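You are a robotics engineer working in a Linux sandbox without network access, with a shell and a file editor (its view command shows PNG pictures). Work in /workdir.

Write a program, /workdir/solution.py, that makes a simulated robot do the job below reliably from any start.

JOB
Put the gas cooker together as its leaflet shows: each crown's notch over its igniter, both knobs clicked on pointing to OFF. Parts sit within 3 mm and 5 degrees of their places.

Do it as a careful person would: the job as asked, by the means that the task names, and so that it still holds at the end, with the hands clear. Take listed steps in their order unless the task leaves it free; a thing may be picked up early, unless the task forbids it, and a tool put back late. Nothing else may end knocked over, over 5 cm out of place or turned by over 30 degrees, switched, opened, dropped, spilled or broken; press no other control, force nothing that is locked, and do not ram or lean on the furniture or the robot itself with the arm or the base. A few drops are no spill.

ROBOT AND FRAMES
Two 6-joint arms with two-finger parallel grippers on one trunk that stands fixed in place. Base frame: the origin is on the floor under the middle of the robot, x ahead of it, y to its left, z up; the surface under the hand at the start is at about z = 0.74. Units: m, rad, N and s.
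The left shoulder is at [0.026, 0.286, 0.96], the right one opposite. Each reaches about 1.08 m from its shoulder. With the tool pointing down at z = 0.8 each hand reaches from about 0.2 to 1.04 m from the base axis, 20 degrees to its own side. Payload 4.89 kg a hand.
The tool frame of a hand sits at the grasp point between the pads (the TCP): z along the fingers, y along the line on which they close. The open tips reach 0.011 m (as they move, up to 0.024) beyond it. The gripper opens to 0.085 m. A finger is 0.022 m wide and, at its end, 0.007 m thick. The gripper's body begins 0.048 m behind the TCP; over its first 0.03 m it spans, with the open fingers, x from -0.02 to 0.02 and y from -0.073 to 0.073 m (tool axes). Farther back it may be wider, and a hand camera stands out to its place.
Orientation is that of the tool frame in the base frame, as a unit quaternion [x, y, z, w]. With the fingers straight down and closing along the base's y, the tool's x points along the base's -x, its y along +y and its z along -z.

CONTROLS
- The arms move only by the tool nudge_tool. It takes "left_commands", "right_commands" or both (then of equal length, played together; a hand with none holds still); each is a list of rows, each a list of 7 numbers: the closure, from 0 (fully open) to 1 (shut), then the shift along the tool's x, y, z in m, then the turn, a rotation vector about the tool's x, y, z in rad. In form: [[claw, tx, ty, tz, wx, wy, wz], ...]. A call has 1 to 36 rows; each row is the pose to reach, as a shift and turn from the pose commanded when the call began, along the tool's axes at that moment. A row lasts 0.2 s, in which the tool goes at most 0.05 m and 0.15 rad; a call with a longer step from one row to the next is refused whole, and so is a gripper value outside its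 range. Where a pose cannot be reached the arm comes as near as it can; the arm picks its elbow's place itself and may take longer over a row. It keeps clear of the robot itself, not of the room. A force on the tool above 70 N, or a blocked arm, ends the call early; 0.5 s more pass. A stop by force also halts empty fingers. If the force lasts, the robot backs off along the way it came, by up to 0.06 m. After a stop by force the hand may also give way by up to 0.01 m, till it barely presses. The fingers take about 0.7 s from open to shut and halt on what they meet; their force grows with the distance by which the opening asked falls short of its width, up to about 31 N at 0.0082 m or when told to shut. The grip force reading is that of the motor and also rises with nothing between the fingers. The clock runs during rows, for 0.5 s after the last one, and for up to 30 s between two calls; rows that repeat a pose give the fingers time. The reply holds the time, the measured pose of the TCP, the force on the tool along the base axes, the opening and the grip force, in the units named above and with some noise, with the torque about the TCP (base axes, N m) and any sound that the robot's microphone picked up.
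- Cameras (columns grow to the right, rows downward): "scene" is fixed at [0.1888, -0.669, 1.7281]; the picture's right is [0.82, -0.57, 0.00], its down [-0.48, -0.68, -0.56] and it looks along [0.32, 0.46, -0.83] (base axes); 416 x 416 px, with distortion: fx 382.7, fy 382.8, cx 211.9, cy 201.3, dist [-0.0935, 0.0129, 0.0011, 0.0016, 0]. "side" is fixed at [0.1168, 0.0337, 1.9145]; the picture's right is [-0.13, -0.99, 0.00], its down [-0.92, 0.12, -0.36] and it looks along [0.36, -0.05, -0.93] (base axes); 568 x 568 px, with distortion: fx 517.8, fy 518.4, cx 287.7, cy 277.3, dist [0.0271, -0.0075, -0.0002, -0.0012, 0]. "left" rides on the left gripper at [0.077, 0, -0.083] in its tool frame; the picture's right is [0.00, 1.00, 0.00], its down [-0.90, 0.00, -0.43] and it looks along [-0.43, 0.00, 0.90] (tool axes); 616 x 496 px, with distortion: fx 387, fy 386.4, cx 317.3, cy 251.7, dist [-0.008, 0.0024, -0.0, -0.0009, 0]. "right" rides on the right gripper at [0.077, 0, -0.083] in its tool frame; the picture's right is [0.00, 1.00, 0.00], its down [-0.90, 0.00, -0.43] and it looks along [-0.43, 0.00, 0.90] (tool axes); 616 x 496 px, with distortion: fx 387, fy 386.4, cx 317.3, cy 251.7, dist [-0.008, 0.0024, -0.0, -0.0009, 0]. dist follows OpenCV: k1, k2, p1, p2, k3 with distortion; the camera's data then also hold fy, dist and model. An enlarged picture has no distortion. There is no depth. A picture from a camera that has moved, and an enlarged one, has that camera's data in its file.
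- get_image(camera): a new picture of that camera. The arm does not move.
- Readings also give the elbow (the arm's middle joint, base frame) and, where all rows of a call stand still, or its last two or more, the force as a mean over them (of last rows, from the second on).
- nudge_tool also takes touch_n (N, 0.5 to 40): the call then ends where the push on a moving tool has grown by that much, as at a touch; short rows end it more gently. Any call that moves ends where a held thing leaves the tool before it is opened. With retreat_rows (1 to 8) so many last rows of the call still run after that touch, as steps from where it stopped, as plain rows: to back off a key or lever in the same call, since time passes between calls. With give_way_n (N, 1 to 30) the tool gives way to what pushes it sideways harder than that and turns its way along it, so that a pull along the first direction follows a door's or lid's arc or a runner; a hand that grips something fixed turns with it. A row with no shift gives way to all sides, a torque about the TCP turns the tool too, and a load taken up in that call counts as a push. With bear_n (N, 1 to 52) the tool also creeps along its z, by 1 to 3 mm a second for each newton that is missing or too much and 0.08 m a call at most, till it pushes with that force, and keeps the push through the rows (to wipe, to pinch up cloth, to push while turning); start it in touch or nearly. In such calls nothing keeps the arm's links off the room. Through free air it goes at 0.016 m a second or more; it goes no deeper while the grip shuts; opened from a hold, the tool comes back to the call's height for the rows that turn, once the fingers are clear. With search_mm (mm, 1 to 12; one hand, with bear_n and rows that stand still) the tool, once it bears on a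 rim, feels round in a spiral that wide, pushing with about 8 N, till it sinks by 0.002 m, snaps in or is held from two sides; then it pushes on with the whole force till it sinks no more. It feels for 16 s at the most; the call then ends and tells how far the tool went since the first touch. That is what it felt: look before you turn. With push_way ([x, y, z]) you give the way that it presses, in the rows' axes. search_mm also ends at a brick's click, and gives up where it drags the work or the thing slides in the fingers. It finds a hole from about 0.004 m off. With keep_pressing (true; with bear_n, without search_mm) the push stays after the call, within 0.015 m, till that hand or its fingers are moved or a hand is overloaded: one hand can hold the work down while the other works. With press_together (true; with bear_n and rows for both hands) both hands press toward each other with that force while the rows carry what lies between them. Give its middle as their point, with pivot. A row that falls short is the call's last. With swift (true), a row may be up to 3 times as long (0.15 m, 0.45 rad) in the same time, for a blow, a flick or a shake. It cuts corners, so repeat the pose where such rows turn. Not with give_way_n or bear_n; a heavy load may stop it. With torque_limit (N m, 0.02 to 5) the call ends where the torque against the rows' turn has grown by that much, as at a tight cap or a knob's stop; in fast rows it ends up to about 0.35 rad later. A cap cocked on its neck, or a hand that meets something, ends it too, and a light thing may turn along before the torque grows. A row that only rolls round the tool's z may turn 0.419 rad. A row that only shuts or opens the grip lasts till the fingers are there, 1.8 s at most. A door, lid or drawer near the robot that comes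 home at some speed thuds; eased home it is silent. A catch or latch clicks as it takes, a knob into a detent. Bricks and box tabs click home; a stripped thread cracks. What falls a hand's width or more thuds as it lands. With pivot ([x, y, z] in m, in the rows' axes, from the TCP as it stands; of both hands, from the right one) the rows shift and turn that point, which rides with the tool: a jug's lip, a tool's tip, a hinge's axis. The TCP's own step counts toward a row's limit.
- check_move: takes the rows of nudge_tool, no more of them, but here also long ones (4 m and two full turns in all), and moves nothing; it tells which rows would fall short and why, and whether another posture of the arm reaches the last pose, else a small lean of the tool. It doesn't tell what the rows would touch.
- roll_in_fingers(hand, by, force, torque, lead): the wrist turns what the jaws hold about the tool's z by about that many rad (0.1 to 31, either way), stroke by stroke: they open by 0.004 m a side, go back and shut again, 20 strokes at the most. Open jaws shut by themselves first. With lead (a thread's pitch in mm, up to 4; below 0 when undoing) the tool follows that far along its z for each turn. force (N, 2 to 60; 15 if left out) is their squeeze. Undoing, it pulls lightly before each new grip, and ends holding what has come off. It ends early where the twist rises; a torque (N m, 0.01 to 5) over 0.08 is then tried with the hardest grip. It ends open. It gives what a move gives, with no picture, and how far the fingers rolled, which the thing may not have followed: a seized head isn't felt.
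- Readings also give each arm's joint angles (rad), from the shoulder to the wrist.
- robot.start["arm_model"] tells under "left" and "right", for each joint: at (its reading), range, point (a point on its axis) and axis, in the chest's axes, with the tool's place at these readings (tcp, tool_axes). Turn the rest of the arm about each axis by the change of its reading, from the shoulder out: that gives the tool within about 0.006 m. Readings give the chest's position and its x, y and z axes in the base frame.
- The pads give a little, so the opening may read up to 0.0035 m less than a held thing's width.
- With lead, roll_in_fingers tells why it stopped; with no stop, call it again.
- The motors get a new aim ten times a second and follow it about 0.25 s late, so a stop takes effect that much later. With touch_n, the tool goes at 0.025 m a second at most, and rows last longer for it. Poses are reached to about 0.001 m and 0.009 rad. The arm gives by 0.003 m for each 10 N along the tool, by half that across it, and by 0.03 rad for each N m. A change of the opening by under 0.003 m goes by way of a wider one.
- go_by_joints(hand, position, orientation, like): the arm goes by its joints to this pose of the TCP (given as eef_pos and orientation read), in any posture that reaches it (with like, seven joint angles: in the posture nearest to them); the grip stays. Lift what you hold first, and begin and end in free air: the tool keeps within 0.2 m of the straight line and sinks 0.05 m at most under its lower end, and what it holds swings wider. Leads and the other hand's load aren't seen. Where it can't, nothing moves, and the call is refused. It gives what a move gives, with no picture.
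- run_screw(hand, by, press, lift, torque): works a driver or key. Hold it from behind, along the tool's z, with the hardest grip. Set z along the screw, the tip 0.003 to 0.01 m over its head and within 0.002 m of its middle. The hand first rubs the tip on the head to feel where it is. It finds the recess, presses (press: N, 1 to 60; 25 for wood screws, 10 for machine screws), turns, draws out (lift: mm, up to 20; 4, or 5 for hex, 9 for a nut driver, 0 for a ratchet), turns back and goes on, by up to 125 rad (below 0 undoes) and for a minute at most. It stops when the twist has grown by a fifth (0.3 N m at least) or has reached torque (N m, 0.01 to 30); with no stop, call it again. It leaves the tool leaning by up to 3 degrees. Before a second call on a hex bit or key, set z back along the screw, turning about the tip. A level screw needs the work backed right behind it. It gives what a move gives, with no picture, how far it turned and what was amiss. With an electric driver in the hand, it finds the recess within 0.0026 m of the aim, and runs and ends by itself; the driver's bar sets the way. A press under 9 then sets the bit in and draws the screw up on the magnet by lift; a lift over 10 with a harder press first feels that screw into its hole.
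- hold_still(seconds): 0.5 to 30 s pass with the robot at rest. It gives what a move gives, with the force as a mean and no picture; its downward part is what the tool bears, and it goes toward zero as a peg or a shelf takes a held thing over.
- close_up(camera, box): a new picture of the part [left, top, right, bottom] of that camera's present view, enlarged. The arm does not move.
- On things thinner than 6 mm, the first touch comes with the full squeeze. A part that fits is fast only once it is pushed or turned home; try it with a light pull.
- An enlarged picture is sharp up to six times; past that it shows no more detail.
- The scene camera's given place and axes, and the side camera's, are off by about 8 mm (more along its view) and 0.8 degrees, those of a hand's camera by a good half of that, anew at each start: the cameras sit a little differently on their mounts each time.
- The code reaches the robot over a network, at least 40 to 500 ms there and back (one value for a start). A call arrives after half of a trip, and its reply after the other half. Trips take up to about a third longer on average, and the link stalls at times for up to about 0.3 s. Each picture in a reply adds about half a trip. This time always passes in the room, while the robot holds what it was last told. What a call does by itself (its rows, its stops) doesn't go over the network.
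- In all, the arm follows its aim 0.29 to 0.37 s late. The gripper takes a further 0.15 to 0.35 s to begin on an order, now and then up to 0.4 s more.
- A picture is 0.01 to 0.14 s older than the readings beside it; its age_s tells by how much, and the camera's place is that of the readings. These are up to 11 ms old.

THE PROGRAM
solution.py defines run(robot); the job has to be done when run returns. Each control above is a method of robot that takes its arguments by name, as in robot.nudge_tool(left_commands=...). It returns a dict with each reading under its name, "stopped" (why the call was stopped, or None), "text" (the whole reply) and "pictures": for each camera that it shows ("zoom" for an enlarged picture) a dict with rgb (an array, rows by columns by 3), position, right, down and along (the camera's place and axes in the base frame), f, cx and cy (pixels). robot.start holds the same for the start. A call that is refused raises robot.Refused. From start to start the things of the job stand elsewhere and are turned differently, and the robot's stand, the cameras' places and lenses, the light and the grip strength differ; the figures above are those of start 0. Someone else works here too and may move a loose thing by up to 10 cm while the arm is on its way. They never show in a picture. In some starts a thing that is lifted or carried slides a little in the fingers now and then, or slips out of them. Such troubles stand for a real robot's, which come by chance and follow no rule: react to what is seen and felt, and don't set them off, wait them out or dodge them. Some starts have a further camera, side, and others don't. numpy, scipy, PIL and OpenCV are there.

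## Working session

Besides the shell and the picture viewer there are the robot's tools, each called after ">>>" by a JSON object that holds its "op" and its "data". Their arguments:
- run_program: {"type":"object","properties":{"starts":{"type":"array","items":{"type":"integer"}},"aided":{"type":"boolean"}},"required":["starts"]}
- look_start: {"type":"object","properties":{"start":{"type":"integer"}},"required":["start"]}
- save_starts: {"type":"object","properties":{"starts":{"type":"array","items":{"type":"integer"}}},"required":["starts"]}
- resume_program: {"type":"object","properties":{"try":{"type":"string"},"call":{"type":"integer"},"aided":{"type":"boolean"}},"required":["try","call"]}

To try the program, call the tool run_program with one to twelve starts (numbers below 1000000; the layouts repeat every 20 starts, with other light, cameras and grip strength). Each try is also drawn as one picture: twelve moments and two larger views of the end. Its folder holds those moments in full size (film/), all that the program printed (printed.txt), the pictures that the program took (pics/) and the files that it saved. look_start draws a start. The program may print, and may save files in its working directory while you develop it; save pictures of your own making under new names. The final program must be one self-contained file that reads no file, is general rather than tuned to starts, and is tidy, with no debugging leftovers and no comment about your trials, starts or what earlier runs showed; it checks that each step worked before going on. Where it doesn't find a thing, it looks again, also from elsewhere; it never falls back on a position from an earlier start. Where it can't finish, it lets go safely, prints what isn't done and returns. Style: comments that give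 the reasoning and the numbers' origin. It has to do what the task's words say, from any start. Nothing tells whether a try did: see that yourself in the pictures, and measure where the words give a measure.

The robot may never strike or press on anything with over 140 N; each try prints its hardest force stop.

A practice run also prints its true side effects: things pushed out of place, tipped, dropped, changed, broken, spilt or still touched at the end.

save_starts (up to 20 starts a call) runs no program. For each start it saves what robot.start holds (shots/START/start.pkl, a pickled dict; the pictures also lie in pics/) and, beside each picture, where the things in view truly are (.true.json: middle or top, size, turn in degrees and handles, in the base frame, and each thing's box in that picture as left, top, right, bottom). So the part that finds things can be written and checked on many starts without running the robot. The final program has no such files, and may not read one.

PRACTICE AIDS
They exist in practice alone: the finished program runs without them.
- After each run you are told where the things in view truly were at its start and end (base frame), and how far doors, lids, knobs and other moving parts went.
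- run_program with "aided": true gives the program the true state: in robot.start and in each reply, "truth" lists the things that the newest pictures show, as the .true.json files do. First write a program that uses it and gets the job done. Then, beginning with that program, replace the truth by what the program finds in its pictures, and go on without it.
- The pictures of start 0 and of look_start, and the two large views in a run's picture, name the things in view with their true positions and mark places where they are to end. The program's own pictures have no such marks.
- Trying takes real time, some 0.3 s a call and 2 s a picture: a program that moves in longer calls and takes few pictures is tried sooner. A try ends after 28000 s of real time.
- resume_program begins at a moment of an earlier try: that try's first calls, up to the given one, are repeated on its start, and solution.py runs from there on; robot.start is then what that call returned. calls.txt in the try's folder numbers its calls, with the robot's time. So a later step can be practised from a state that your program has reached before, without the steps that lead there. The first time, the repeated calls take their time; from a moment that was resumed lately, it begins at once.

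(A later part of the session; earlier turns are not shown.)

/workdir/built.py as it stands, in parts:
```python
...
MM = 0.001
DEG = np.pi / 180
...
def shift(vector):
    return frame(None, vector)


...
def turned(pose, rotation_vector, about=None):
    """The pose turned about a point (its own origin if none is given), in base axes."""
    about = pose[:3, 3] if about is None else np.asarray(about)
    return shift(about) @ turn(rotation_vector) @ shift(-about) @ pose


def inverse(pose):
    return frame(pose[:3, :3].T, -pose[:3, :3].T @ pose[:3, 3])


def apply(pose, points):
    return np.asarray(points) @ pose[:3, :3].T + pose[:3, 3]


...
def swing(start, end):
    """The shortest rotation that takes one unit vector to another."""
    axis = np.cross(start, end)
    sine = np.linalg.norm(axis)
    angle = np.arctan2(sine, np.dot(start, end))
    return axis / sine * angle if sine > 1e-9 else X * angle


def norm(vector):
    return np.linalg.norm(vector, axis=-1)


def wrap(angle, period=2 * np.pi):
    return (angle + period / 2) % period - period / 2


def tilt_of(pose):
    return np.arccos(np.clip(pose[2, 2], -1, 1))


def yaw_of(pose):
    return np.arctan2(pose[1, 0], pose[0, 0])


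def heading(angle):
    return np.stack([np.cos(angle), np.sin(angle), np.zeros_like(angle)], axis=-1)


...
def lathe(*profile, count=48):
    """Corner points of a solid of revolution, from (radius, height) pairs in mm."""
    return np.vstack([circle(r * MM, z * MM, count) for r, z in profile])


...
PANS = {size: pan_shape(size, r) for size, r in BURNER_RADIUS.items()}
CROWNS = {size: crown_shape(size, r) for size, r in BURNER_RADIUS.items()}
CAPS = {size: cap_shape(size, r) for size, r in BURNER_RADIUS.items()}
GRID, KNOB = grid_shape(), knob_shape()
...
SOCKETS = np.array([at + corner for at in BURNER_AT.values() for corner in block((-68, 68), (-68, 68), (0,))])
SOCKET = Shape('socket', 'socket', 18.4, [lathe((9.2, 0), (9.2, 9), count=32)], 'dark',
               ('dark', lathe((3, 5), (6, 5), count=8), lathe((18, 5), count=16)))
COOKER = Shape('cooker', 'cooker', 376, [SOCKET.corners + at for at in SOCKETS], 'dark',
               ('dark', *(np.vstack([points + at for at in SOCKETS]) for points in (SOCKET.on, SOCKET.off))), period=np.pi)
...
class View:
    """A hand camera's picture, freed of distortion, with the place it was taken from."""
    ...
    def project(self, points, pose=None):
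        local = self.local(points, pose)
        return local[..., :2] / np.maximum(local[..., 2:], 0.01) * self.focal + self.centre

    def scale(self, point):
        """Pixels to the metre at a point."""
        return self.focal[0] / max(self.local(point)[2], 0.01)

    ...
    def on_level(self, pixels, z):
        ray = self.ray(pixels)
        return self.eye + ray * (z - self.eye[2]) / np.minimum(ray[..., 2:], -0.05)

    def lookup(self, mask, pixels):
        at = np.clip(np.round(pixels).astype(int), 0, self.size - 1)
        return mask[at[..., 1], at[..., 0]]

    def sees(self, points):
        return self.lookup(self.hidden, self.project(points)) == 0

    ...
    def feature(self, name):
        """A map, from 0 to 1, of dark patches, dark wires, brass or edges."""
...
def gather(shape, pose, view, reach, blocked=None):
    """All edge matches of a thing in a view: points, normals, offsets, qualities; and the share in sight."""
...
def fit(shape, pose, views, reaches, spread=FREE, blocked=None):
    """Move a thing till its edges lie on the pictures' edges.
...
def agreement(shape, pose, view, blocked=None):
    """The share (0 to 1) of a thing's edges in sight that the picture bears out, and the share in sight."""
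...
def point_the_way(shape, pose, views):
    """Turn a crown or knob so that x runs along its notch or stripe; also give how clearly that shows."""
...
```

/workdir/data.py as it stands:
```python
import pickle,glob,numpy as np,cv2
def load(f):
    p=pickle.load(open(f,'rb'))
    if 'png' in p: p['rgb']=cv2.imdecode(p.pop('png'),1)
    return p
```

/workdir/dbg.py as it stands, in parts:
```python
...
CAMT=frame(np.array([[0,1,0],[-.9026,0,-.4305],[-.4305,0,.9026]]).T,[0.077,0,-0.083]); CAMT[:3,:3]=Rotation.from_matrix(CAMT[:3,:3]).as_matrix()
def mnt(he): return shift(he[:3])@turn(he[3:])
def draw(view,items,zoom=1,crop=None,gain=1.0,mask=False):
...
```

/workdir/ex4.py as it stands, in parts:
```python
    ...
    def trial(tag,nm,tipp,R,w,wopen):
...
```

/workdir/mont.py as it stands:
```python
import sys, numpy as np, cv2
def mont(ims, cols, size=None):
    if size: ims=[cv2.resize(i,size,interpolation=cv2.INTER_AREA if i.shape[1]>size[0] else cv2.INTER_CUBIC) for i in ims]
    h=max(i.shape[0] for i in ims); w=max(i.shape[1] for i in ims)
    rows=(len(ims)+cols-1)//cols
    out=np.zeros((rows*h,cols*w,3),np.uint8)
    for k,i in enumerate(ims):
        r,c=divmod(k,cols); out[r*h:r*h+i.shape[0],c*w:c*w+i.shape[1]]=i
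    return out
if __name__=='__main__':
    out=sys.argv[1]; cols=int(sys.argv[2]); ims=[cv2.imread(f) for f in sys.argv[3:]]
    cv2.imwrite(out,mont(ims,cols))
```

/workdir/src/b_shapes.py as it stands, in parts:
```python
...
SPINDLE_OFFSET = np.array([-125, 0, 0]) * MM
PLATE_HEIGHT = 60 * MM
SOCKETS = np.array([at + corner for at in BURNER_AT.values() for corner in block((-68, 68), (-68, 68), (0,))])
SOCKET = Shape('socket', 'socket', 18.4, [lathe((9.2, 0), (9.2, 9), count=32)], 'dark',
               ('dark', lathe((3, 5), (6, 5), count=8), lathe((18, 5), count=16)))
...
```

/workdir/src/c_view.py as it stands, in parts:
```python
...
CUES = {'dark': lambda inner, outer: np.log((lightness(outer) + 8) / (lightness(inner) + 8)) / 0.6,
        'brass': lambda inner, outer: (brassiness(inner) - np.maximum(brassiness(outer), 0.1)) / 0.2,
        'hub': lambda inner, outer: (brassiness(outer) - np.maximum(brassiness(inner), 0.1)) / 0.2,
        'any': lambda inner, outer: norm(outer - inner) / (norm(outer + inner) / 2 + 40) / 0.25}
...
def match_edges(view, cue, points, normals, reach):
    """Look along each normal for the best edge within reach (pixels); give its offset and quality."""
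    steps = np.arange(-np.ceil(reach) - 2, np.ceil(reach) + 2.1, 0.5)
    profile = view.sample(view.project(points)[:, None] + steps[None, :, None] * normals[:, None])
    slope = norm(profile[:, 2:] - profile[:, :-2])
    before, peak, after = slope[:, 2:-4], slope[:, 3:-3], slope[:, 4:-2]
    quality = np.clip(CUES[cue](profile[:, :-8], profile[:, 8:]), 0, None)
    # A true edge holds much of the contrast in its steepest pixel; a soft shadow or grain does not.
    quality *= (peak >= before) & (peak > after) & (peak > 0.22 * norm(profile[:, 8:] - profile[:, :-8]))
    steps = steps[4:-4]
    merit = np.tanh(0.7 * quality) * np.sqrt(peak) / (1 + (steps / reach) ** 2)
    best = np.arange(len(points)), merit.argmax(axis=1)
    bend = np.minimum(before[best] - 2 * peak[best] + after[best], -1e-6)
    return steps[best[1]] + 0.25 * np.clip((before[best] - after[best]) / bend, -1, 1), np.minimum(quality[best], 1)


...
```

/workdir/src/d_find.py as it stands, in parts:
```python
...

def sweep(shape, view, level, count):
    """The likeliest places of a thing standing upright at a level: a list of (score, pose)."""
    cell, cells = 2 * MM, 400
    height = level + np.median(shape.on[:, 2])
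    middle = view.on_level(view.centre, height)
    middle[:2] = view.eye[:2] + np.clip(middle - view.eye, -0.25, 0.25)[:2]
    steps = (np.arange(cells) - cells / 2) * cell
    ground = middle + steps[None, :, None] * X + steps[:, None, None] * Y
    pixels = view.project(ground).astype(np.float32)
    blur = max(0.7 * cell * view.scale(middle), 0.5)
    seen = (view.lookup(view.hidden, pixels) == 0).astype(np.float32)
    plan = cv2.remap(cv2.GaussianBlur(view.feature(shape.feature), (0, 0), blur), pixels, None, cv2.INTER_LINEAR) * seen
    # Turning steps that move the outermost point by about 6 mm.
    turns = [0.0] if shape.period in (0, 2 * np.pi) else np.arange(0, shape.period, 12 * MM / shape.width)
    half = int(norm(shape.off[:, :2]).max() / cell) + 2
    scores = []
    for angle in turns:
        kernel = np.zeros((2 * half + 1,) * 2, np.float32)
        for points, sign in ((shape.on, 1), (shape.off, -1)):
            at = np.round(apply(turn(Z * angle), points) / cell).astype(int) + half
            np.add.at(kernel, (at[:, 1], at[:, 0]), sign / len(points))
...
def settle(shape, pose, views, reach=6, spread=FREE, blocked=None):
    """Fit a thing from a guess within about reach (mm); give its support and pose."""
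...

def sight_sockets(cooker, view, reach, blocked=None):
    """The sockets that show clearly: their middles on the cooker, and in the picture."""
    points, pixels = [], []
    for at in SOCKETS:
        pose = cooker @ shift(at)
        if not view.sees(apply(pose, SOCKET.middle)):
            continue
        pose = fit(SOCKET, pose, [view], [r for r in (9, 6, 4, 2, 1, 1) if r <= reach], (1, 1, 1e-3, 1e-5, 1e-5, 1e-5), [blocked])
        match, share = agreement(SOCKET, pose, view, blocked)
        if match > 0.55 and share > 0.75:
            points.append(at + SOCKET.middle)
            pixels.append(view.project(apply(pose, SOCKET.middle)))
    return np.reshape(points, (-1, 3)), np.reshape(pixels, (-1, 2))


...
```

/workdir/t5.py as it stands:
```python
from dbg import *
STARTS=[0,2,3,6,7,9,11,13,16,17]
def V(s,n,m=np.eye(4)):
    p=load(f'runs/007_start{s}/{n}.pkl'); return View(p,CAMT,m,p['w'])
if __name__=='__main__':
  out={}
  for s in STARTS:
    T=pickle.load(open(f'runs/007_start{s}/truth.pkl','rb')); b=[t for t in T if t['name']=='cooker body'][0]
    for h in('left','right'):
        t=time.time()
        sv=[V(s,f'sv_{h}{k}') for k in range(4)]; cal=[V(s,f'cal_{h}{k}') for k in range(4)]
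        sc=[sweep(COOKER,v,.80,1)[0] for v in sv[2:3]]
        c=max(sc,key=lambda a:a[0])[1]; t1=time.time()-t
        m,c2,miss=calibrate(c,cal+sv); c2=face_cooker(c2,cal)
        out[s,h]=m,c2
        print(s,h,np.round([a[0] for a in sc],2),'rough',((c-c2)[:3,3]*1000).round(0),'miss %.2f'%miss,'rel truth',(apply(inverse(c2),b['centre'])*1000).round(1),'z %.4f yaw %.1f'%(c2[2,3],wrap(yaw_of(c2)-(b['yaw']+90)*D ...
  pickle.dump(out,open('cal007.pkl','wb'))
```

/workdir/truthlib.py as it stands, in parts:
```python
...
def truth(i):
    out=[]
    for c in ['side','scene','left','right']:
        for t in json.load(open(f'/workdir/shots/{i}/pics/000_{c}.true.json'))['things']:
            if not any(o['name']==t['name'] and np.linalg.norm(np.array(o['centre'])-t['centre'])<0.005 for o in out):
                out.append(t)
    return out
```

View /workdir/v/p1.png

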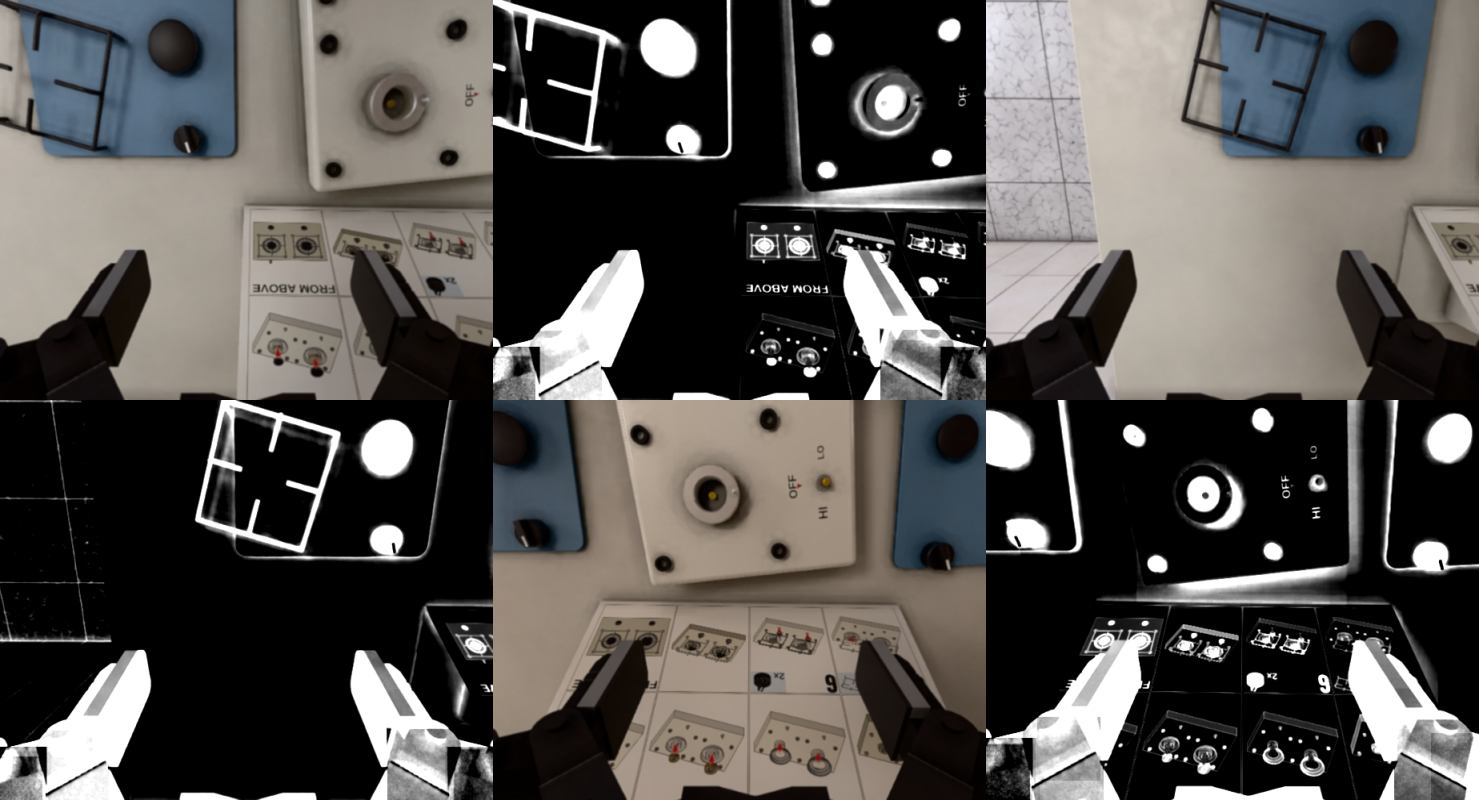

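```bash
cd /workdir; grep -m3 -o "orientation[^]]*]" runs/004_start0/*.txt | head -3; python3 -c "
from data import load
print(load('runs/005_start0/pan_held.pkl').keys())"
python3 - <<'E'
s=open('/workdir/src/d_find.py').read()
old=s[s.index("def sweep("):s.index("    # Turning steps")]
new='''def sweep(shape, views, level, count):
    """The likeliest places of a thing standing upright at a level: a list of (score, pose)."""
    cell = 2 * MM if shape.width < 0.2 else 4 * MM
    height = level + np.median(shape.on[:, 2])
    corners = np.vstack([view.eye + np.clip(view.on_level(view.size * [(0, 0), (0, 1), (1, 0), (1, 1)], height) - view.eye, -0.4, 0.4)
                         for view in views])
    xs, ys = (np.arange(corners[:, k].min(), corners[:, k].max(), cell) for k in (0, 1))
    ground = xs[None, :, None] * X + ys[:, None, None] * Y + height * Z
    total = sights = np.zeros(ground.shape[:2], np.float32)
    for view in views:
        pixels = view.project(ground).astype(np.float32)
        soft = cv2.GaussianBlur(view.feature(shape.feature), (0, 0), 0.7 * cell * view.focal[0] / max(view.eye[2] - height, 0.1))
        seen = view.lookup(view.hidden, pixels) == 0
        total, sights = total + cv2.remap(soft, pixels, None, cv2.INTER_LINEAR) * seen, sights + seen
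    plan = total / np.maximum(sights, 1)
'''
s=s.replace(old,new)
s=s.replace('''def sight_sockets(''','''def examine(shape, guess, views, blocked=None):
    """Fit a thing found by the rough search; if it does not seem level, also try it tipped."""
    best = settle(shape, guess, views, blocked=blocked)
    if 0.25 < best[0] < 0.6 and shape.width < 0.07:
        centre = apply(best[1], shape.middle)
        upright = turned(best[1], swing(best[1][:3, 2], Z), centre)
        trials = [settle(shape, turned(upright, axis * 28 * DEG, centre), views, 4, blocked=blocked)
                  for axis in heading(np.arange(5) * 72 * DEG)]
        best = max(trials + [best], key=lambda trial: trial[0])
    return best


def sight_sockets(''')
open('/workdir/src/d_find.py','w').write(s)
E
sed -i 's/sc=\[sweep(COOKER,v,.80,1)\[0\] for v in sv\[2:3\]\]/sc=sweep(COOKER,sv[2:]+[V(s,f"sv_{o}{k}") for o in("left","right") if o!=h for k in (2,3)],.80,2)/' t5.py; python3 t5.py
cat > t7.py <<'E'
from dbg import *
from t5 import V,STARTS
cal=pickle.load(open('cal007.pkl','rb'))
SH={'large drip pan':PANS['large'],'small drip pan':PANS['small'],'large burner crown':CROWNS['large'],'small burner crown':CROWNS['small'],'large cooker ring cap':CAPS['large'],'small cooker ring cap':CAPS['small'],'square cooker grid':GRID,'gas knob':KNOB}
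if __name__=='__main__':
 for s in STARTS:
    T=pickle.load(open(f'runs/007_start{s}/truth.pkl','rb'))
    vs=[V(s,f'sv_{h}{k}',cal[s,h][0]) for h in('left','right') for k in range(4)]
    t=time.time(); o=[]
    for n,sh in SH.items():
        tr=[np.array(x['centre']) for x in T if x['name']==n]
        seeds=sorted([a for v in vs for a in sweep(sh,[v],.746,3)],key=lambda a:-a[0]); u=[]
        for a in seeds:
            if all(norm((a[1]-b[1])[:2,3])>.015 for b in u): u.append(a)
        o.append(n.split()[0][0]+sh.kind+' '+''.join(('*%.2f '%a[0] if min(norm(a[1][:2,3]-c[:2]) for c in tr)<.012 else '%.2f '%a[0]).replace('0.','.') for a in u[:len(tr)+2]))
    print(s,'| '.join(o),'%.1fs'%(time.time()-t))
E
python3 t7.py
```

```text
dict_keys(['position', 'right', 'down', 'along', 'f', 'cx', 'cy', 'fy', 'dist', 'model', 'age_s', 'rgb', 'truth', 'rd'])
0 left [0.82 0.5 ] rough [-4. -3. -1.] miss 0.35 rel truth [-26.1  -1.9 -13.5] z 0.8015 yaw 0.0 mount [ 4.4  1.  -4.4] 1.9 2.9Traceback (most recent call last):
  File "/workdir/t5.py", line 16, in <module>
    print(s,h,np.round([a[0] for a in sc],2),'rough',((c-c2)[:3,3]*1000).round(0),'miss %.2f'%miss,'rel truth',(apply(inverse(c2),b['centre'])*1000).round(1),'z %.4f yaw %.1f'%(c2[2,3],wrap(yaw_of(c2)-(b['yaw']+90)*DEG)/DEG),'mount',(m[:3,3]*1000).round(1),'%.1f %.1f'%(t1,time.time()-t))
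                                                                                  ~~~~~~~~~~~^~~~~
TypeError: must be real number, not NoneType
Traceback (most recent call last):
  File "/workdir/t7.py", line 3, in <module>
    cal=pickle.load(open('cal007.pkl','rb'))
                    ~~~~^^^^^^^^^^^^^^^^^^^
FileNotFoundError: [Errno 2] No such file or directory: 'cal007.pkl'
```

```bash
cd /workdir; cat > t6.py <<'E'
from dbg import *
from t5 import V
s=0;h='right'
sv=[V(s,f'sv_{h}{k}') for k in range(4)]; cal=[V(s,f'cal_{h}{k}') for k in range(4)]
sc=sweep(COOKER,sv[2:]+[V(s,f"sv_left{k}") for k in (2,3)],.80,2); c=sc[0][1]; print(sc)
for v in cal+sv:
    P,px=sight_sockets(c,v,9); print(len(P),(px-v.project(apply(c,P))).round(0).tolist())
    print([np.round(agreement(SOCKET,fit(SOCKET,c@shift(a),[v],(9,6,4,2,1,1),(1,1,1e-3,1e-5,1e-5,1e-5)),v),2).tolist() for a in SOCKETS])
print(load('runs/005_start0/pan_held.pkl')['rd'])
p=pickle.load(open('shots/1/start.pkl','rb'));print(p['text'][:1500])
cv2.imwrite('v/p1.png',mont([draw(v,[(COOKER,c)]) for v in cal],4,(493,400)))
E
python3 t6.py; grep -o "orientation[^]]*]" runs/00*_start0/printed.txt | head
```

```text
[(np.float32(0.82068), array([[-0.9999, -0.0139,  0.    ,  0.5261],
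       [ 0.0139, -0.9999,  0.    , -0.0713],
       [ 0.    ,  0.    ,  1.    ,  0.8   ],
       [ 0.    ,  0.    ,  0.    ,  1.    ]])), (np.float32(0.50182813), array([[ 0.007 , -1.    ,  0.    ,  0.6181],
       [ 1.    ,  0.007 ,  0.    , -0.1633],
       [ 0.    ,  0.    ,  1.    ,  0.8   ],
       [ 0.    ,  0.    ,  0.    ,  1.    ]]))]
2 [[0.0, 2.0], [4.0, 4.0]]
[[0.54, 1.0], [0.0, 0.0], [0.56, 1.0], [0.59, 1.0], [0.0, 0.0], [0.52, 1.0], [0.5, 1.0], [0.53, 1.0]]
0 []
[[0.49, 1.0], [1.0, 0.12], [0.49, 1.0], [0.49, 1.0], [0.0, 0.0], [0.5, 1.0], [0.47, 1.0], [0.49, 1.0]]
2 [[-1.0, 5.0], [-6.0, -3.0]]
[[0.52, 1.0], [0.59, 1.0], [0.57, 1.0], [0.74, 0.62], [0.53, 1.0], [0.52, 1.0], [0.51, 1.0], [0.5, 1.0]]
2 [[-5.0, -2.0], [5.0, -3.0]]
[[0.51, 1.0], [0.5, 1.0], [0.53, 1.0], [0.47, 1.0], [0.57, 1.0], [0.52, 1.0], [0.77, 0.64], [0.56, 1.0]]
1 [[-2.0, 1.0]]
[[0.54, 1.0], [0.88, 0.41], [0.67, 0.74], [0.56, 1.0], [0.0, 0.0], [0.0, 0.0], [0.0, 0.0], [0.0, 0.0]]
1 [[-3.0, 4.0]]
[[0.97, 0.33], [0.56, 1.0], [0.0, 0.0], [0.0, 0.0], [0.0, 0.0], [0.0, 0.0], [0.0, 0.0], [0.0, 0.0]]
2 [[1.0, 2.0], [-0.0, 2.0]]
[[0.64, 1.0], [0.54, 1.0], [0.0, 0.0], [0.0, 0.0], [0.55, 1.0], [0.59, 1.0], [0.0, 0.0], [0.0, 0.0]]
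4 [[2.0, -5.0], [-1.0, -2.0], [0.0, 1.0], [-2.0, -3.0]]
[[0.55, 1.0], [0.75, 0.47], [0.62, 1.0], [0.55, 1.0], [0.0, 0.0], [0.54, 1.0], [0.51, 1.0], [0.61, 1.0]]
{'stopped': None, 'text': 'taken', 'taken': ''}
t: 0.0
left_eef_pos: [0.612, 0.4008, 1.0852]
left_orientation: [0.0, 1.0, 0.0, 0.0]
left_wrist_force: [0.2, -0.2, 0.5]
left_torque: [-0.02, -0.04, 0.01]
left_gripper_width: 0.0853
left_grasp_force: 0.0
left_joint angles: [-0.209, 0.112, 0.0, 1.599, 1.712, 1.571, -0.209]
left_elbow: [0.111, 0.4226, 1.3823]
right_eef_pos: [0.5537, -0.0866, 1.1155]
right_orientation: [0.0, 1.0, 0.0, 0.0]
right_wrist_force: [1.0, 0.6, -0.3]
right_torque: [-0.02, 0.0, 0.04]
right_gripper_width: 0.0854
right_grasp_force: 0.2
right_joint angles: [0.367, 0.211, 0.0, 1.407, 1.618, 1.571, 0.367]
right_elbow: [0.1401, -0.3824, 1.3717]
chest position: [0.0, 0.0001, 0.9601]
chest axes: [[1.0, 0.0, 0.0], [0.0, 1.0, 0.0], [0.0, 0.0, 1.0]]
runs/003_start0/printed.txt:orientation: [0.0, 1.0, -0.002, 0.001]
runs/003_start0/printed.txt:orientation: [0.0, 1.0, 0.0, 0.0]
runs/003_start0/printed.txt:orientation', 'left_wrist_force', 'left_torque', 'left_gripper_width', 'left_grasp_force', 'left_joint angles', 'left_elbow', 'right_eef_pos', 'right_orientation', 'right_wrist_force', 'right_torque', 'right_gripper_width', 'right_grasp_force', 'right_joint angles', 'right_elbow', "left joints allow a turn about the tool's z of", 'chest position', 'chest axes', 'truth', 'pictures']
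runs/003_start0/printed.txt:orientation: [0.0, 1.0, 0.0, 0.0]
runs/003_start0/printed.txt:orientation: [-0.002, 0.969, 0.0, 0.246]
```

View /workdir/v/p1.png

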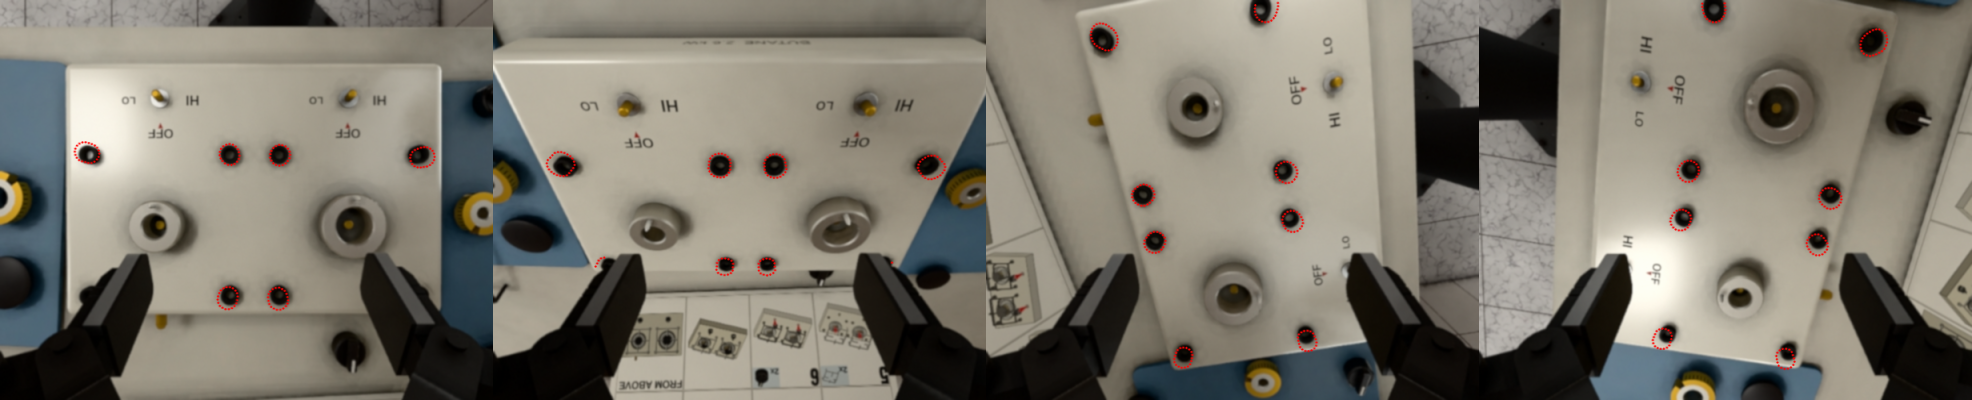

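```bash
cd /workdir; cat > t6.py <<'E'
from dbg import *
from t5 import V
HE=mnt([-0.0012,0.0012,-0.0063,-0.00805,0.00336,0.00947])
c=shift([.528,-.0707,.7995])
def test(vs,tag):
    for g in (1,2.2):
        o=[];sc=[]
        for v in vs:
            if g!=1: v.rgb=(255*(v.rgb/255)**g).astype(np.float32)
            for a in SOCKETS:
                T=c@shift(a)
                if not v.sees(T[:3,3]): continue
                T=fit(SOCKET,T,[v],(9,6,4,2,1,1),(1,1,1e-3,1e-5,1e-5,1e-5)); f,sh=gather(SOCKET,T,v,2*MM)
                if sh>.95:
                    s=v.scale(T[:3,3])*MM; top=f[0][:,2]>T[2,3]+.008; bot=f[0][:,2]<T[2,3]+.001
                    o.append([np.median(f[2])/s,np.median(f[2][top])/s if top.any() else 0,np.median(f[2][bot])/s if bot.any() else 0]); sc.append(s)
        print(tag,g,'px/mm',np.round(np.mean(sc),1),np.round(np.mean(o,0),2),len(o))
for k in range(3): test([View(load(f'runs/004_start0/so_{k}.pkl'),CAMT,HE,.085)],'zoom')
for k in range(4): test([V(0,f'cal_right{k}',HE)],'cal')
ims=[draw(View(load(f'runs/004_start0/so_{k}.pkl'),CAMT,HE,.085),[(COOKER,c)],gain=2) for k in range(3)]
cv2.imwrite('v/p1.png',mont(ims,3,(493,400)))
E
python3 t6.py
```

```text
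zoom 1 px/mm 6.0 [-0.22 -0.19 -0.26] 2
zoom 2.2 px/mm 6.0 [-0.13 -0.12 -0.17] 2
zoom 1 px/mm 5.1 [-0.08 -1.61 -0.  ] 2
zoom 2.2 px/mm 5.1 [-0.06 -0.71 -0.76] 2
zoom 1 px/mm 5.1 [-0.07 -1.53  0.  ] 2
zoom 2.2 px/mm 5.1 [-0.02 -0.7  -0.07] 2
cal 1 px/mm 1.3 [-0.55 -0.12 -1.41] 6
cal 2.2 px/mm 1.3 [-0.11 -0.08 -0.18] 6
cal 1 px/mm 1.3 [-0.53 -2.18 -0.04] 6
cal 2.2 px/mm 1.3 [-0.1  -0.43 -0.53] 6
cal 1 px/mm 1.2 [-0.52 -0.09 -1.68] 7
cal 2.2 px/mm 1.2 [-0.17 -0.16 -0.3 ] 7
cal 1 px/mm 1.2 [-0.52 -0.06 -1.4 ] 7
cal 2.2 px/mm 1.2 [-0.06 -0.02 -0.13] 7
```

View /workdir/v/p1.png

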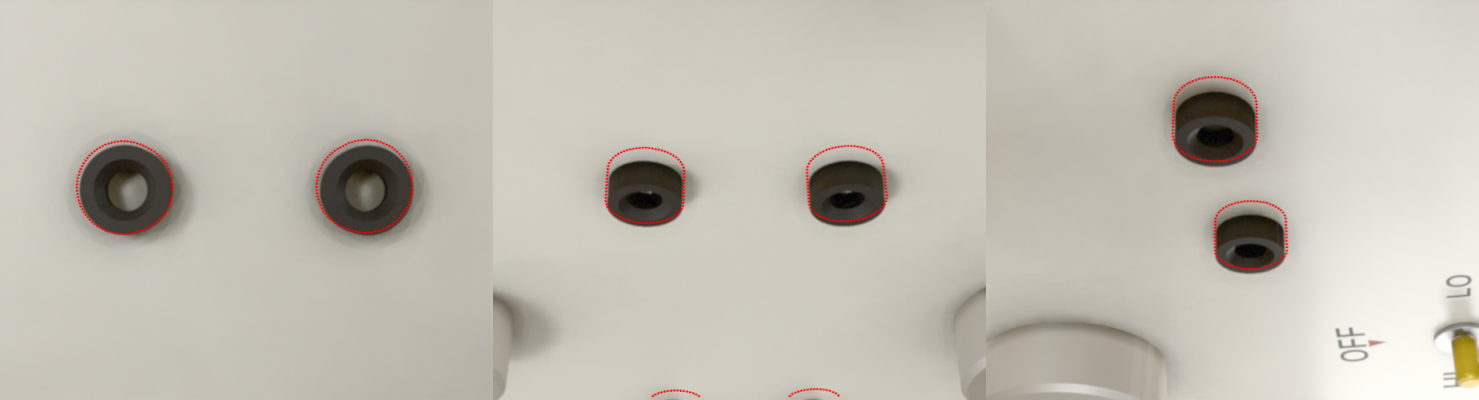

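```bash
cd /workdir; python3 - <<'E'
s=open('/workdir/src/c_view.py').read()
old=s[s.index("    slope = norm(profile[:, 2:]"):s.index("    best = np.arange(len(points))")]
new='''    # Blur mixes light, not picture values: undo the gamma, or dark things come out too small.
    light = (profile / 255) ** 2.2
    slope = norm(light[:, 2:] - light[:, :-2])
    before, peak, after = slope[:, 2:-4], slope[:, 3:-3], slope[:, 4:-2]
    quality = np.clip(CUES[cue](profile[:, :-8], profile[:, 8:]), 0, None)
    # A true edge holds much of the contrast in its steepest pixel; a soft shadow or grain does not.
    quality *= (peak >= before) & (peak > after) & (peak > 0.22 * norm(light[:, 8:] - light[:, :-8]))
    steps = steps[4:-4]
    merit = np.tanh(0.7 * quality) * np.sqrt(norm(profile[:, 5:-3] - profile[:, 3:-5])) / (1 + (steps / reach) ** 2)
'''
s=s.replace(old,new).replace("-1e-6)\n    return steps","-1e-9)\n    return steps")
open('/workdir/src/c_view.py','w').write(s)
s=open('/workdir/src/b_shapes.py').read()
s=s.replace("18.4, [lathe((9.2, 0), (9.2, 9), count=32)]","18, [lathe((9, 0), (9, 7), count=32)]")
open('/workdir/src/b_shapes.py','w').write(s)
E
sed -i 's/for g in (1,2.2)/for g in (1,)/; s/c=shift(\[.528,-.0707,.7995\])/c=shift([.528,-.0707,.801])/' t6.py; python3 t6.py;  python3 t5.py; python3 t7.py
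```

```text
zoom 1 px/mm 6.1 [0.06 0.   0.07] 2
zoom 1 px/mm 5.2 [0.07 0.   0.06] 2
zoom 1 px/mm 5.2 [0.1  0.   0.09] 2
cal 1 px/mm 1.3 [0.19 0.   0.23] 6
cal 1 px/mm 1.3 [0.24 0.   0.25] 6
cal 1 px/mm 1.2 [0.26 0.   0.35] 7
cal 1 px/mm 1.2 [0.2  0.   0.34] 7
0 left [0.82 0.5 ] rough [-4. -3. -1.] miss 0.13 rel truth [-26.   -1.7 -13.5] z 0.8015 yaw 0.0 mount [ 4.8  0.9 -2. ] 1.7 2.7
0 right [0.82 0.5 ] rough [-2. -1. -2.] miss 0.13 rel truth [-24.2   0.5 -13.8] z 0.8018 yaw -0.0 mount [-1.3  0.9 -6.4] 1.7 2.7
2 left [0.9  0.46] rough [ 1.  4. -2.] miss 0.15 rel truth [-26.1  -0.1 -14.2] z 0.8022 yaw 0.3 mount [-0.8  0.1 -0.4] 1.7 2.8
2 right [0.9  0.46] rough [-0.  7. -3.] miss 0.17 rel truth [-23.7   0.3 -14.6] z 0.8026 yaw 0.3 mount [-2.6  0.2  1.9] 1.9 2.9
3 left [0.69 0.43] rough [-4. -1. -2.] miss 0.11 rel truth [-25.4   0.8 -14.3] z 0.8023 yaw -0.0 mount [ 4.7  6.8 -3.8] 2.0 3.0
3 right [0.69 0.43] rough [-2. -1. -2.] miss 0.13 rel truth [-23.7   0.3 -14. ] z 0.8020 yaw -0.0 mount [ 0.5 -0.1 -2.1] 1.8 2.8
6 left [0.8  0.47] rough [ 1. -2. -1.] miss 0.16 rel truth [-24.2  -2.3 -13.4] z 0.8014 yaw 0.0 mount [4.  0.8 4.7] 1.8 2.8
6 right [0.8  0.47] rough [ 0.  1. -2.] miss 0.14 rel truth [-25.1   0.4 -14.2] z 0.8022 yaw -0.0 mount [-4.3  1.2  7. ] 1.8 3.0
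7 left [0.49 0.33] rough [-7. -1. -2.] miss 0.14 rel truth [-22.2  -1.3 -13.7] z 0.8017 yaw 0.3 mount [-1.3  7.2 -6.1] 1.9 3.3
7 right [0.49 0.33] rough [-6.  1. -2.] miss 0.14 rel truth [-24.7  -0.7 -14.3] z 0.8023 yaw 0.3 mount [  1.4   2.  -12.7] 1.8 3.0
9 left [0.83 0.47] rough [-0. -3. -2.] miss 0.13 rel truth [-26.4  -0.9 -13.7] z 0.8017 yaw -0.0 mount [ 1.5 -3.1  0.4] 2.0 3.3
9 right [0.83 0.47] rough [ 2. -1. -2.] miss 0.12 rel truth [-24.2   0.9 -13.8] z 0.8018 yaw 0.0 mount [ 1.9  5.  -2.8] 1.8 2.8
11 left [0.87 0.5 ] rough [-2. -1. -2.] miss 0.14 rel truth [-25.7   1.1 -14.4] z 0.8024 yaw -0.0 mount [-0.   7.3  2.3] 1.7 2.8
11 right [0.87 0.5 ] rough [ 0. -2. -2.] miss 0.16 rel truth [-23.7  -0.3 -13.7] z 0.8017 yaw 0.0 mount [5.  0.8 4.5] 1.9 3.1
13 left [0.74 0.4 ] rough [ 3.  1. -2.] miss 0.13 rel truth [-23.2   1.3 -13.6] z 0.8016 yaw 0.0 mount [1.3 2.4 6.4] 2.0 3.2
13 right [0.74 0.4 ] rough [ 2. -1. -2.] miss 0.11 rel truth [-24.1  -0.7 -13.6] z 0.8016 yaw -0.0 mount [-0.1 -4.3  0.1] 1.9 3.0
16 left [0.85 0.51] rough [ 4. -3. -2.] miss 0.13 rel truth [-25.9   2.4 -13.7] z 0.8017 yaw 0.1 mount [ 4.6 -3.  -4.5] 2.1 3.3
16 right [0.85 0.51] rough [ 6. -1. -2.] miss 0.13 rel truth [-23.6   0.7 -14.1] z 0.8021 yaw 0.1 mount [ 2.  -0.6 -0.2] 1.9 3.1
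17 left [0.58 0.34] rough [ 1.  4. -2.] miss 0.17 rel truth [-24.7   1.3 -13.7] z 0.8017 yaw 0.1 mount [ 3.7  3.5 -4.2] 1.8 2.8
17 right [0.58 0.34] rough [ 2.  2. -2.] miss 0.19 rel truth [-23.4  -0.3 -13.8] z 0.8018 yaw 0.0 mount [-4.3 -2.5 -8.5] 1.5 2.8
0 lpan *.69 .38 .34 | span *.67 .38 .28 | lcrown *.92 .41 .18 | scrown *.95 .47 .22 | lcap *.99 .86 .66 | scap *.93 .86 .82 | sgrid *.73 *.67 .36 .35 | gknob .99 .99 *.97 .94  6.6s
2 lpan *.54 .36 .26 | span *.38 .31 .29 | lcrown *.92 .33 .20 | scrown *.94 .44 .29 | lcap *.99 .85 .68 | scap *.96 .92 .84 | sgrid *.60 *.59 .38 .33 | gknob .96 .95 *.92 .88  5.9s
3 lpan *.47 .33 .27 | span *.58 .27 .27 | lcrown *.95 .32 .28 | scrown *.98 .41 .34 | lcap *.93 .89 .71 | scap *.95 .89 .89 | sgrid *.66 *.65 .35 .33 | gknob *.95 .82 *.82 .76  6.1s
6 lpan *.54 .35 .32 | span *.43 .32 .30 | lcrown *.87 .38 .21 | scrown *.92 .47 .40 | lcap *.96 .78 .64 | scap *.96 .88 .88 | sgrid *.81 *.70 .39 .37 | gknob .97 .93 .90 *.84  6.0s
7 lpan *.62 .37 .26 | span *.52 .30 .29 | lcrown *.94 .21 .16 | scrown *.96 .33 .31 | lcap *.97 .90 .87 | scap *.97 .90 .87 | sgrid *.72 *.51 .39 .37 | gknob 1.00 *.92 *.85 .77  6.3s
9 lpan *.65 .37 .27 | span *.60 .29 .28 | lcrown *.93 .31 .16 | scrown *.80 .40 .30 | lcap *.99 .85 .71 | scap *.97 .88 .84 | sgrid *.63 *.61 .36 .32 | gknob .94 .94 .86 *.84  6.6s
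11 lpan *.65 .33 .30 | span *.58 .28 .27 | lcrown *.92 .42 .42 | scrown *.88 .48 .41 | lcap *.98 .91 .65 | scap *.98 .88 .79 | sgrid *.77 *.68 .37 .36 | gknob .98 *.94 .93 .82  6.3s
13 lpan *.66 .28 .25 | span *.42 .29 .27 | lcrown *.91 .33 .17 | scrown *.93 .41 .36 | lcap *.93 .71 .67 | scap *.91 .88 .87 | sgrid *.77 *.70 .38 .37 | gknob .97 *.96 .93 *.88  6.1s
16 lpan *.62 .28 .27 | span *.47 .29 .29 | lcrown *.88 .37 .19 | scrown *.93 .41 .26 | lcap *.99 .81 .64 | scap .88 .86 *.85 | sgrid *.71 *.64 .45 .38 | gknob *.96 *.93 .93 .85  6.1s
17 lpan *.62 .35 .28 | span *.46 .29 .28 | lcrown *.90 .35 .17 | scrown *.92 .36 .24 | lcap *.89 .88 .65 | scap .91 .88 .80 | sgrid *.73 *.68 .36 .34 | gknob .99 *.97 .89 *.88  6.0s
```

```bash
cd /workdir; sed -i 's/(profile \/ 255) \*\* 2.2/(profile \/ 255) ** 2/' src/c_view.py; sed -i 's/PLATE_HEIGHT = 60/PLATE_HEIGHT = 62/' src/b_shapes.py; python3 t5.py >/dev/null; cat > t8.py <<'E'
from dbg import *
from t5 import V,STARTS
from t7 import SH,cal
ims=[]
for s in STARTS:
    T=pickle.load(open(f'runs/007_start{s}/truth.pkl','rb')); o=[]
    t0=time.time()
    for i,t in enumerate(T):
        if t['name'] not in SH: continue
        sh=SH[t['name']]
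        h=[h for h in('left','right') if os.path.exists(f'runs/007_start{s}/p{i}_{h}0.pkl')][0]
        vs=[V(s,f'p{i}_{h}{k}',cal[s,h][0]) for k in (0,1)]
        seeds=sweep(sh,vs[:1],.746,6); g=min(seeds,key=lambda a:norm(a[1][:2,3]-t['centre'][:2]))[1]
        sc,P=examine(sh,g,vs)
        off=(apply(inverse(cal[s,'right'][1]),[0,0,0]))
        e=(cal[s,'right'][1]@inverse(cal[s,h][1])@P); d=(apply(e,sh.middle)-t['centre'])*1000
        ye=wrap(yaw_of(P)-(t['yaw']+90*(sh.kind=='knob'))*DEG,sh.period)/DEG if sh.period else 0
        cl=point_the_way(sh,P,vs)[1] if sh.pointer else 0
        bad=sc<.6 or norm(d)>2.5 or abs(tilt_of(P)/DEG-t['tilt'])>2.5 or abs(ye)>2.5
        o.append('%s%.2f'%(t['name'][0]+sh.kind[:2],sc)+('/%.1f'%cl if cl else ''))
        if bad:
            print('  BAD',s,i,t['name'],'%.2f'%sc,d.round(1),'tilt %.1f'%(tilt_of(P)/DEG),t['tilt'],'yawerr %.1f'%ye)
            if len(ims)<24: ims+=[draw(v,[(sh,P)],gain=1.6,crop=(apply(P,sh.middle),sh.width*.75,240)) for v in vs]
    print(s,' '.join(o),'%.0fs'%(time.time()-t0))
cv2.imwrite('v/p1.png',mont(ims,8,(240,240)))
E
python3 t8.py
```

```text
  BAD 0 3 large cooker ring cap 0.84 [ 0.5 -0.1 -1.6] tilt 3.7 0 yawerr 0.0
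  BAD 0 6 small burner crown 0.79 [ 0.1 -1.1 -1.1] tilt 1.6 0 yawerr -2.8
  BAD 0 7 small cooker ring cap 0.84 [ 1.1  0.  -2.4] tilt 6.5 0 yawerr 0.0
  BAD 0 10 gas knob 0.81 [ 0.5 -0.4 -0.4] tilt 1.7 0 yawerr 4.9
0 lpa0.91 lcr0.92/1.3 lca0.84 sgr0.89 spa0.93 scr0.79/1.4 sca0.84 sgr0.84 gkn0.83/1.4 gkn0.81/1.3 2s
  BAD 2 2 large burner crown 0.85 [-0.  -0.4 -0.1] tilt 2.5 0 yawerr -0.2
  BAD 2 3 large cooker ring cap 0.87 [ 0.8 -0.3 -1.8] tilt 6.4 0 yawerr 0.0
  BAD 2 6 small burner crown 0.81 [ 0.4 -0.4  0.2] tilt 1.8 0 yawerr -4.3
  BAD 2 7 small cooker ring cap 0.83 [ 0.9  0.  -1.8] tilt 7.1 0 yawerr 0.0
  BAD 2 9 gas knob 0.79 [ 0.5 -0.4  1.1] tilt 0.4 0 yawerr -3.0
2 lpa0.88 lcr0.85/1.2 lca0.87 sgr0.87 spa0.86 scr0.81/1.1 sca0.83 sgr0.83 gkn0.79/1.4 gkn0.80/1.3 2s
  BAD 3 3 large cooker ring cap 0.79 [-0.1 -0.  -0.2] tilt 2.5 0 yawerr 0.0
  BAD 3 6 small burner crown 0.80 [-0.4 -0.1 -0. ] tilt 3.2 0 yawerr 3.4
  BAD 3 7 small cooker ring cap 0.83 [-0.2 -0.5 -2.6] tilt 7.2 0 yawerr 0.0
3 lpa0.89 lcr0.88/1.1 lca0.79 sgr0.83 spa0.75 scr0.80/1.4 sca0.83 sgr0.85 gkn0.81/1.4 gkn0.75/1.3 2s
  BAD 6 3 large cooker ring cap 0.77 [ 1.3 -0.2 -1.9] tilt 6.0 0 yawerr 0.0
  BAD 6 6 small burner crown 0.84 [ 1.6 -0.2 -0.2] tilt 1.4 0 yawerr 3.8
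  BAD 6 7 small cooker ring cap 0.83 [ 1.5 -0.4 -2.4] tilt 6.5 0 yawerr 0.0
6 lpa0.91 lcr0.84/1.2 lca0.77 sgr0.85 spa0.82 scr0.84/1.2 sca0.83 sgr0.85 gkn0.83/1.4 gkn0.80/1.3 2s
  BAD 7 6 small burner crown 0.83 [ 0.3 -1.3 -0.1] tilt 2.1 0 yawerr -4.4
  BAD 7 7 small cooker ring cap 0.81 [ 1.6  0.  -1.7] tilt 6.6 0 yawerr 0.0
7 lpa0.88 lcr0.91/1.2 lca0.86 sgr0.89 spa0.81 scr0.83/1.2 sca0.81 sgr0.83 gkn0.79/1.3 gkn0.82/1.4 2s
  BAD 9 3 large cooker ring cap 0.86 [ 0.3 -1.2 -2. ] tilt 4.5 0 yawerr 0.0
  BAD 9 6 small burner crown 0.85 [ 0.2 -1.3 -0. ] tilt 36.7 36 yawerr -4.2
  BAD 9 7 small cooker ring cap 0.82 [ 0.8 -0.6 -2.9] tilt 6.0 0 yawerr 0.0
  BAD 9 10 gas knob 0.81 [-0.4 -1.3 -0.2] tilt 20.1 20 yawerr -3.6
9 lpa0.90 lcr0.85/1.3 lca0.86 sgr0.87 spa0.94 scr0.85/1.4 sca0.82 sgr0.84 gkn0.82/1.4 gkn0.81/1.3 2s
  BAD 11 3 large cooker ring cap 0.79 [ 0.3  0.4 -1.9] tilt 3.1 0 yawerr 0.0
  BAD 11 6 small burner crown 0.84 [-0.7 -0.4  0. ] tilt 36.4 36 yawerr 4.9
  BAD 11 7 small cooker ring cap 0.77 [ 0.6  1.1 -3.1] tilt 7.0 0 yawerr 0.0
  BAD 11 9 gas knob 0.79 [0.  0.5 0.8] tilt 1.3 0 yawerr -3.8
11 lpa0.93 lcr0.89/1.3 lca0.79 sgr0.84 spa0.81 scr0.84/1.4 sca0.77 sgr0.86 gkn0.79/1.3 gkn0.76/1.3 2s
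  BAD 13 3 large cooker ring cap 0.82 [ 0.5  0.9 -2.2] tilt 5.5 0 yawerr 0.0
  BAD 13 6 small burner crown 0.83 [-0.1  1.   0.1] tilt 0.3 0 yawerr -5.6
  BAD 13 7 small cooker ring cap 0.75 [-0.1  0.7  0.2] tilt 3.5 0 yawerr 0.0
13 lpa0.89 lcr0.86/1.3 lca0.82 sgr0.88 spa0.85 scr0.83/1.2 sca0.75 sgr0.83 gkn0.85/1.4 gkn0.78/1.3 2s
  BAD 16 3 large cooker ring cap 0.85 [ 0.8 -0.7 -2.7] tilt 5.6 0 yawerr 0.0
  BAD 16 6 small burner crown 0.85 [ 0.6 -0.2 -0.6] tilt 0.5 0 yawerr -3.2
  BAD 16 7 small cooker ring cap 0.76 [ 1.5  0.2 -2.4] tilt 7.4 0 yawerr 0.0
  BAD 16 9 gas knob 0.82 [ 0.9 -0.5  0.2] tilt 1.5 0 yawerr -4.1
16 lpa0.85 lcr0.88/0.9 lca0.85 sgr0.86 spa0.90 scr0.85/1.4 sca0.76 sgr0.84 gkn0.82/1.1 gkn0.75/0.9 2s
  BAD 17 6 small burner crown 0.81 [-0.6  0.7 -0.8] tilt 1.4 0 yawerr 3.7
  BAD 17 7 small cooker ring cap 0.81 [ 0.   0.2 -0.2] tilt 3.0 0 yawerr 0.0
  BAD 17 10 gas knob 0.78 [-0.3  0.3  0.1] tilt 1.9 0 yawerr 3.1
17 lpa0.91 lcr0.91/1.1 lca0.84 sgr0.89 spa0.79 scr0.81/1.4 sca0.81 sgr0.86 gkn0.78/1.4 gkn0.78/1.4 2s
```

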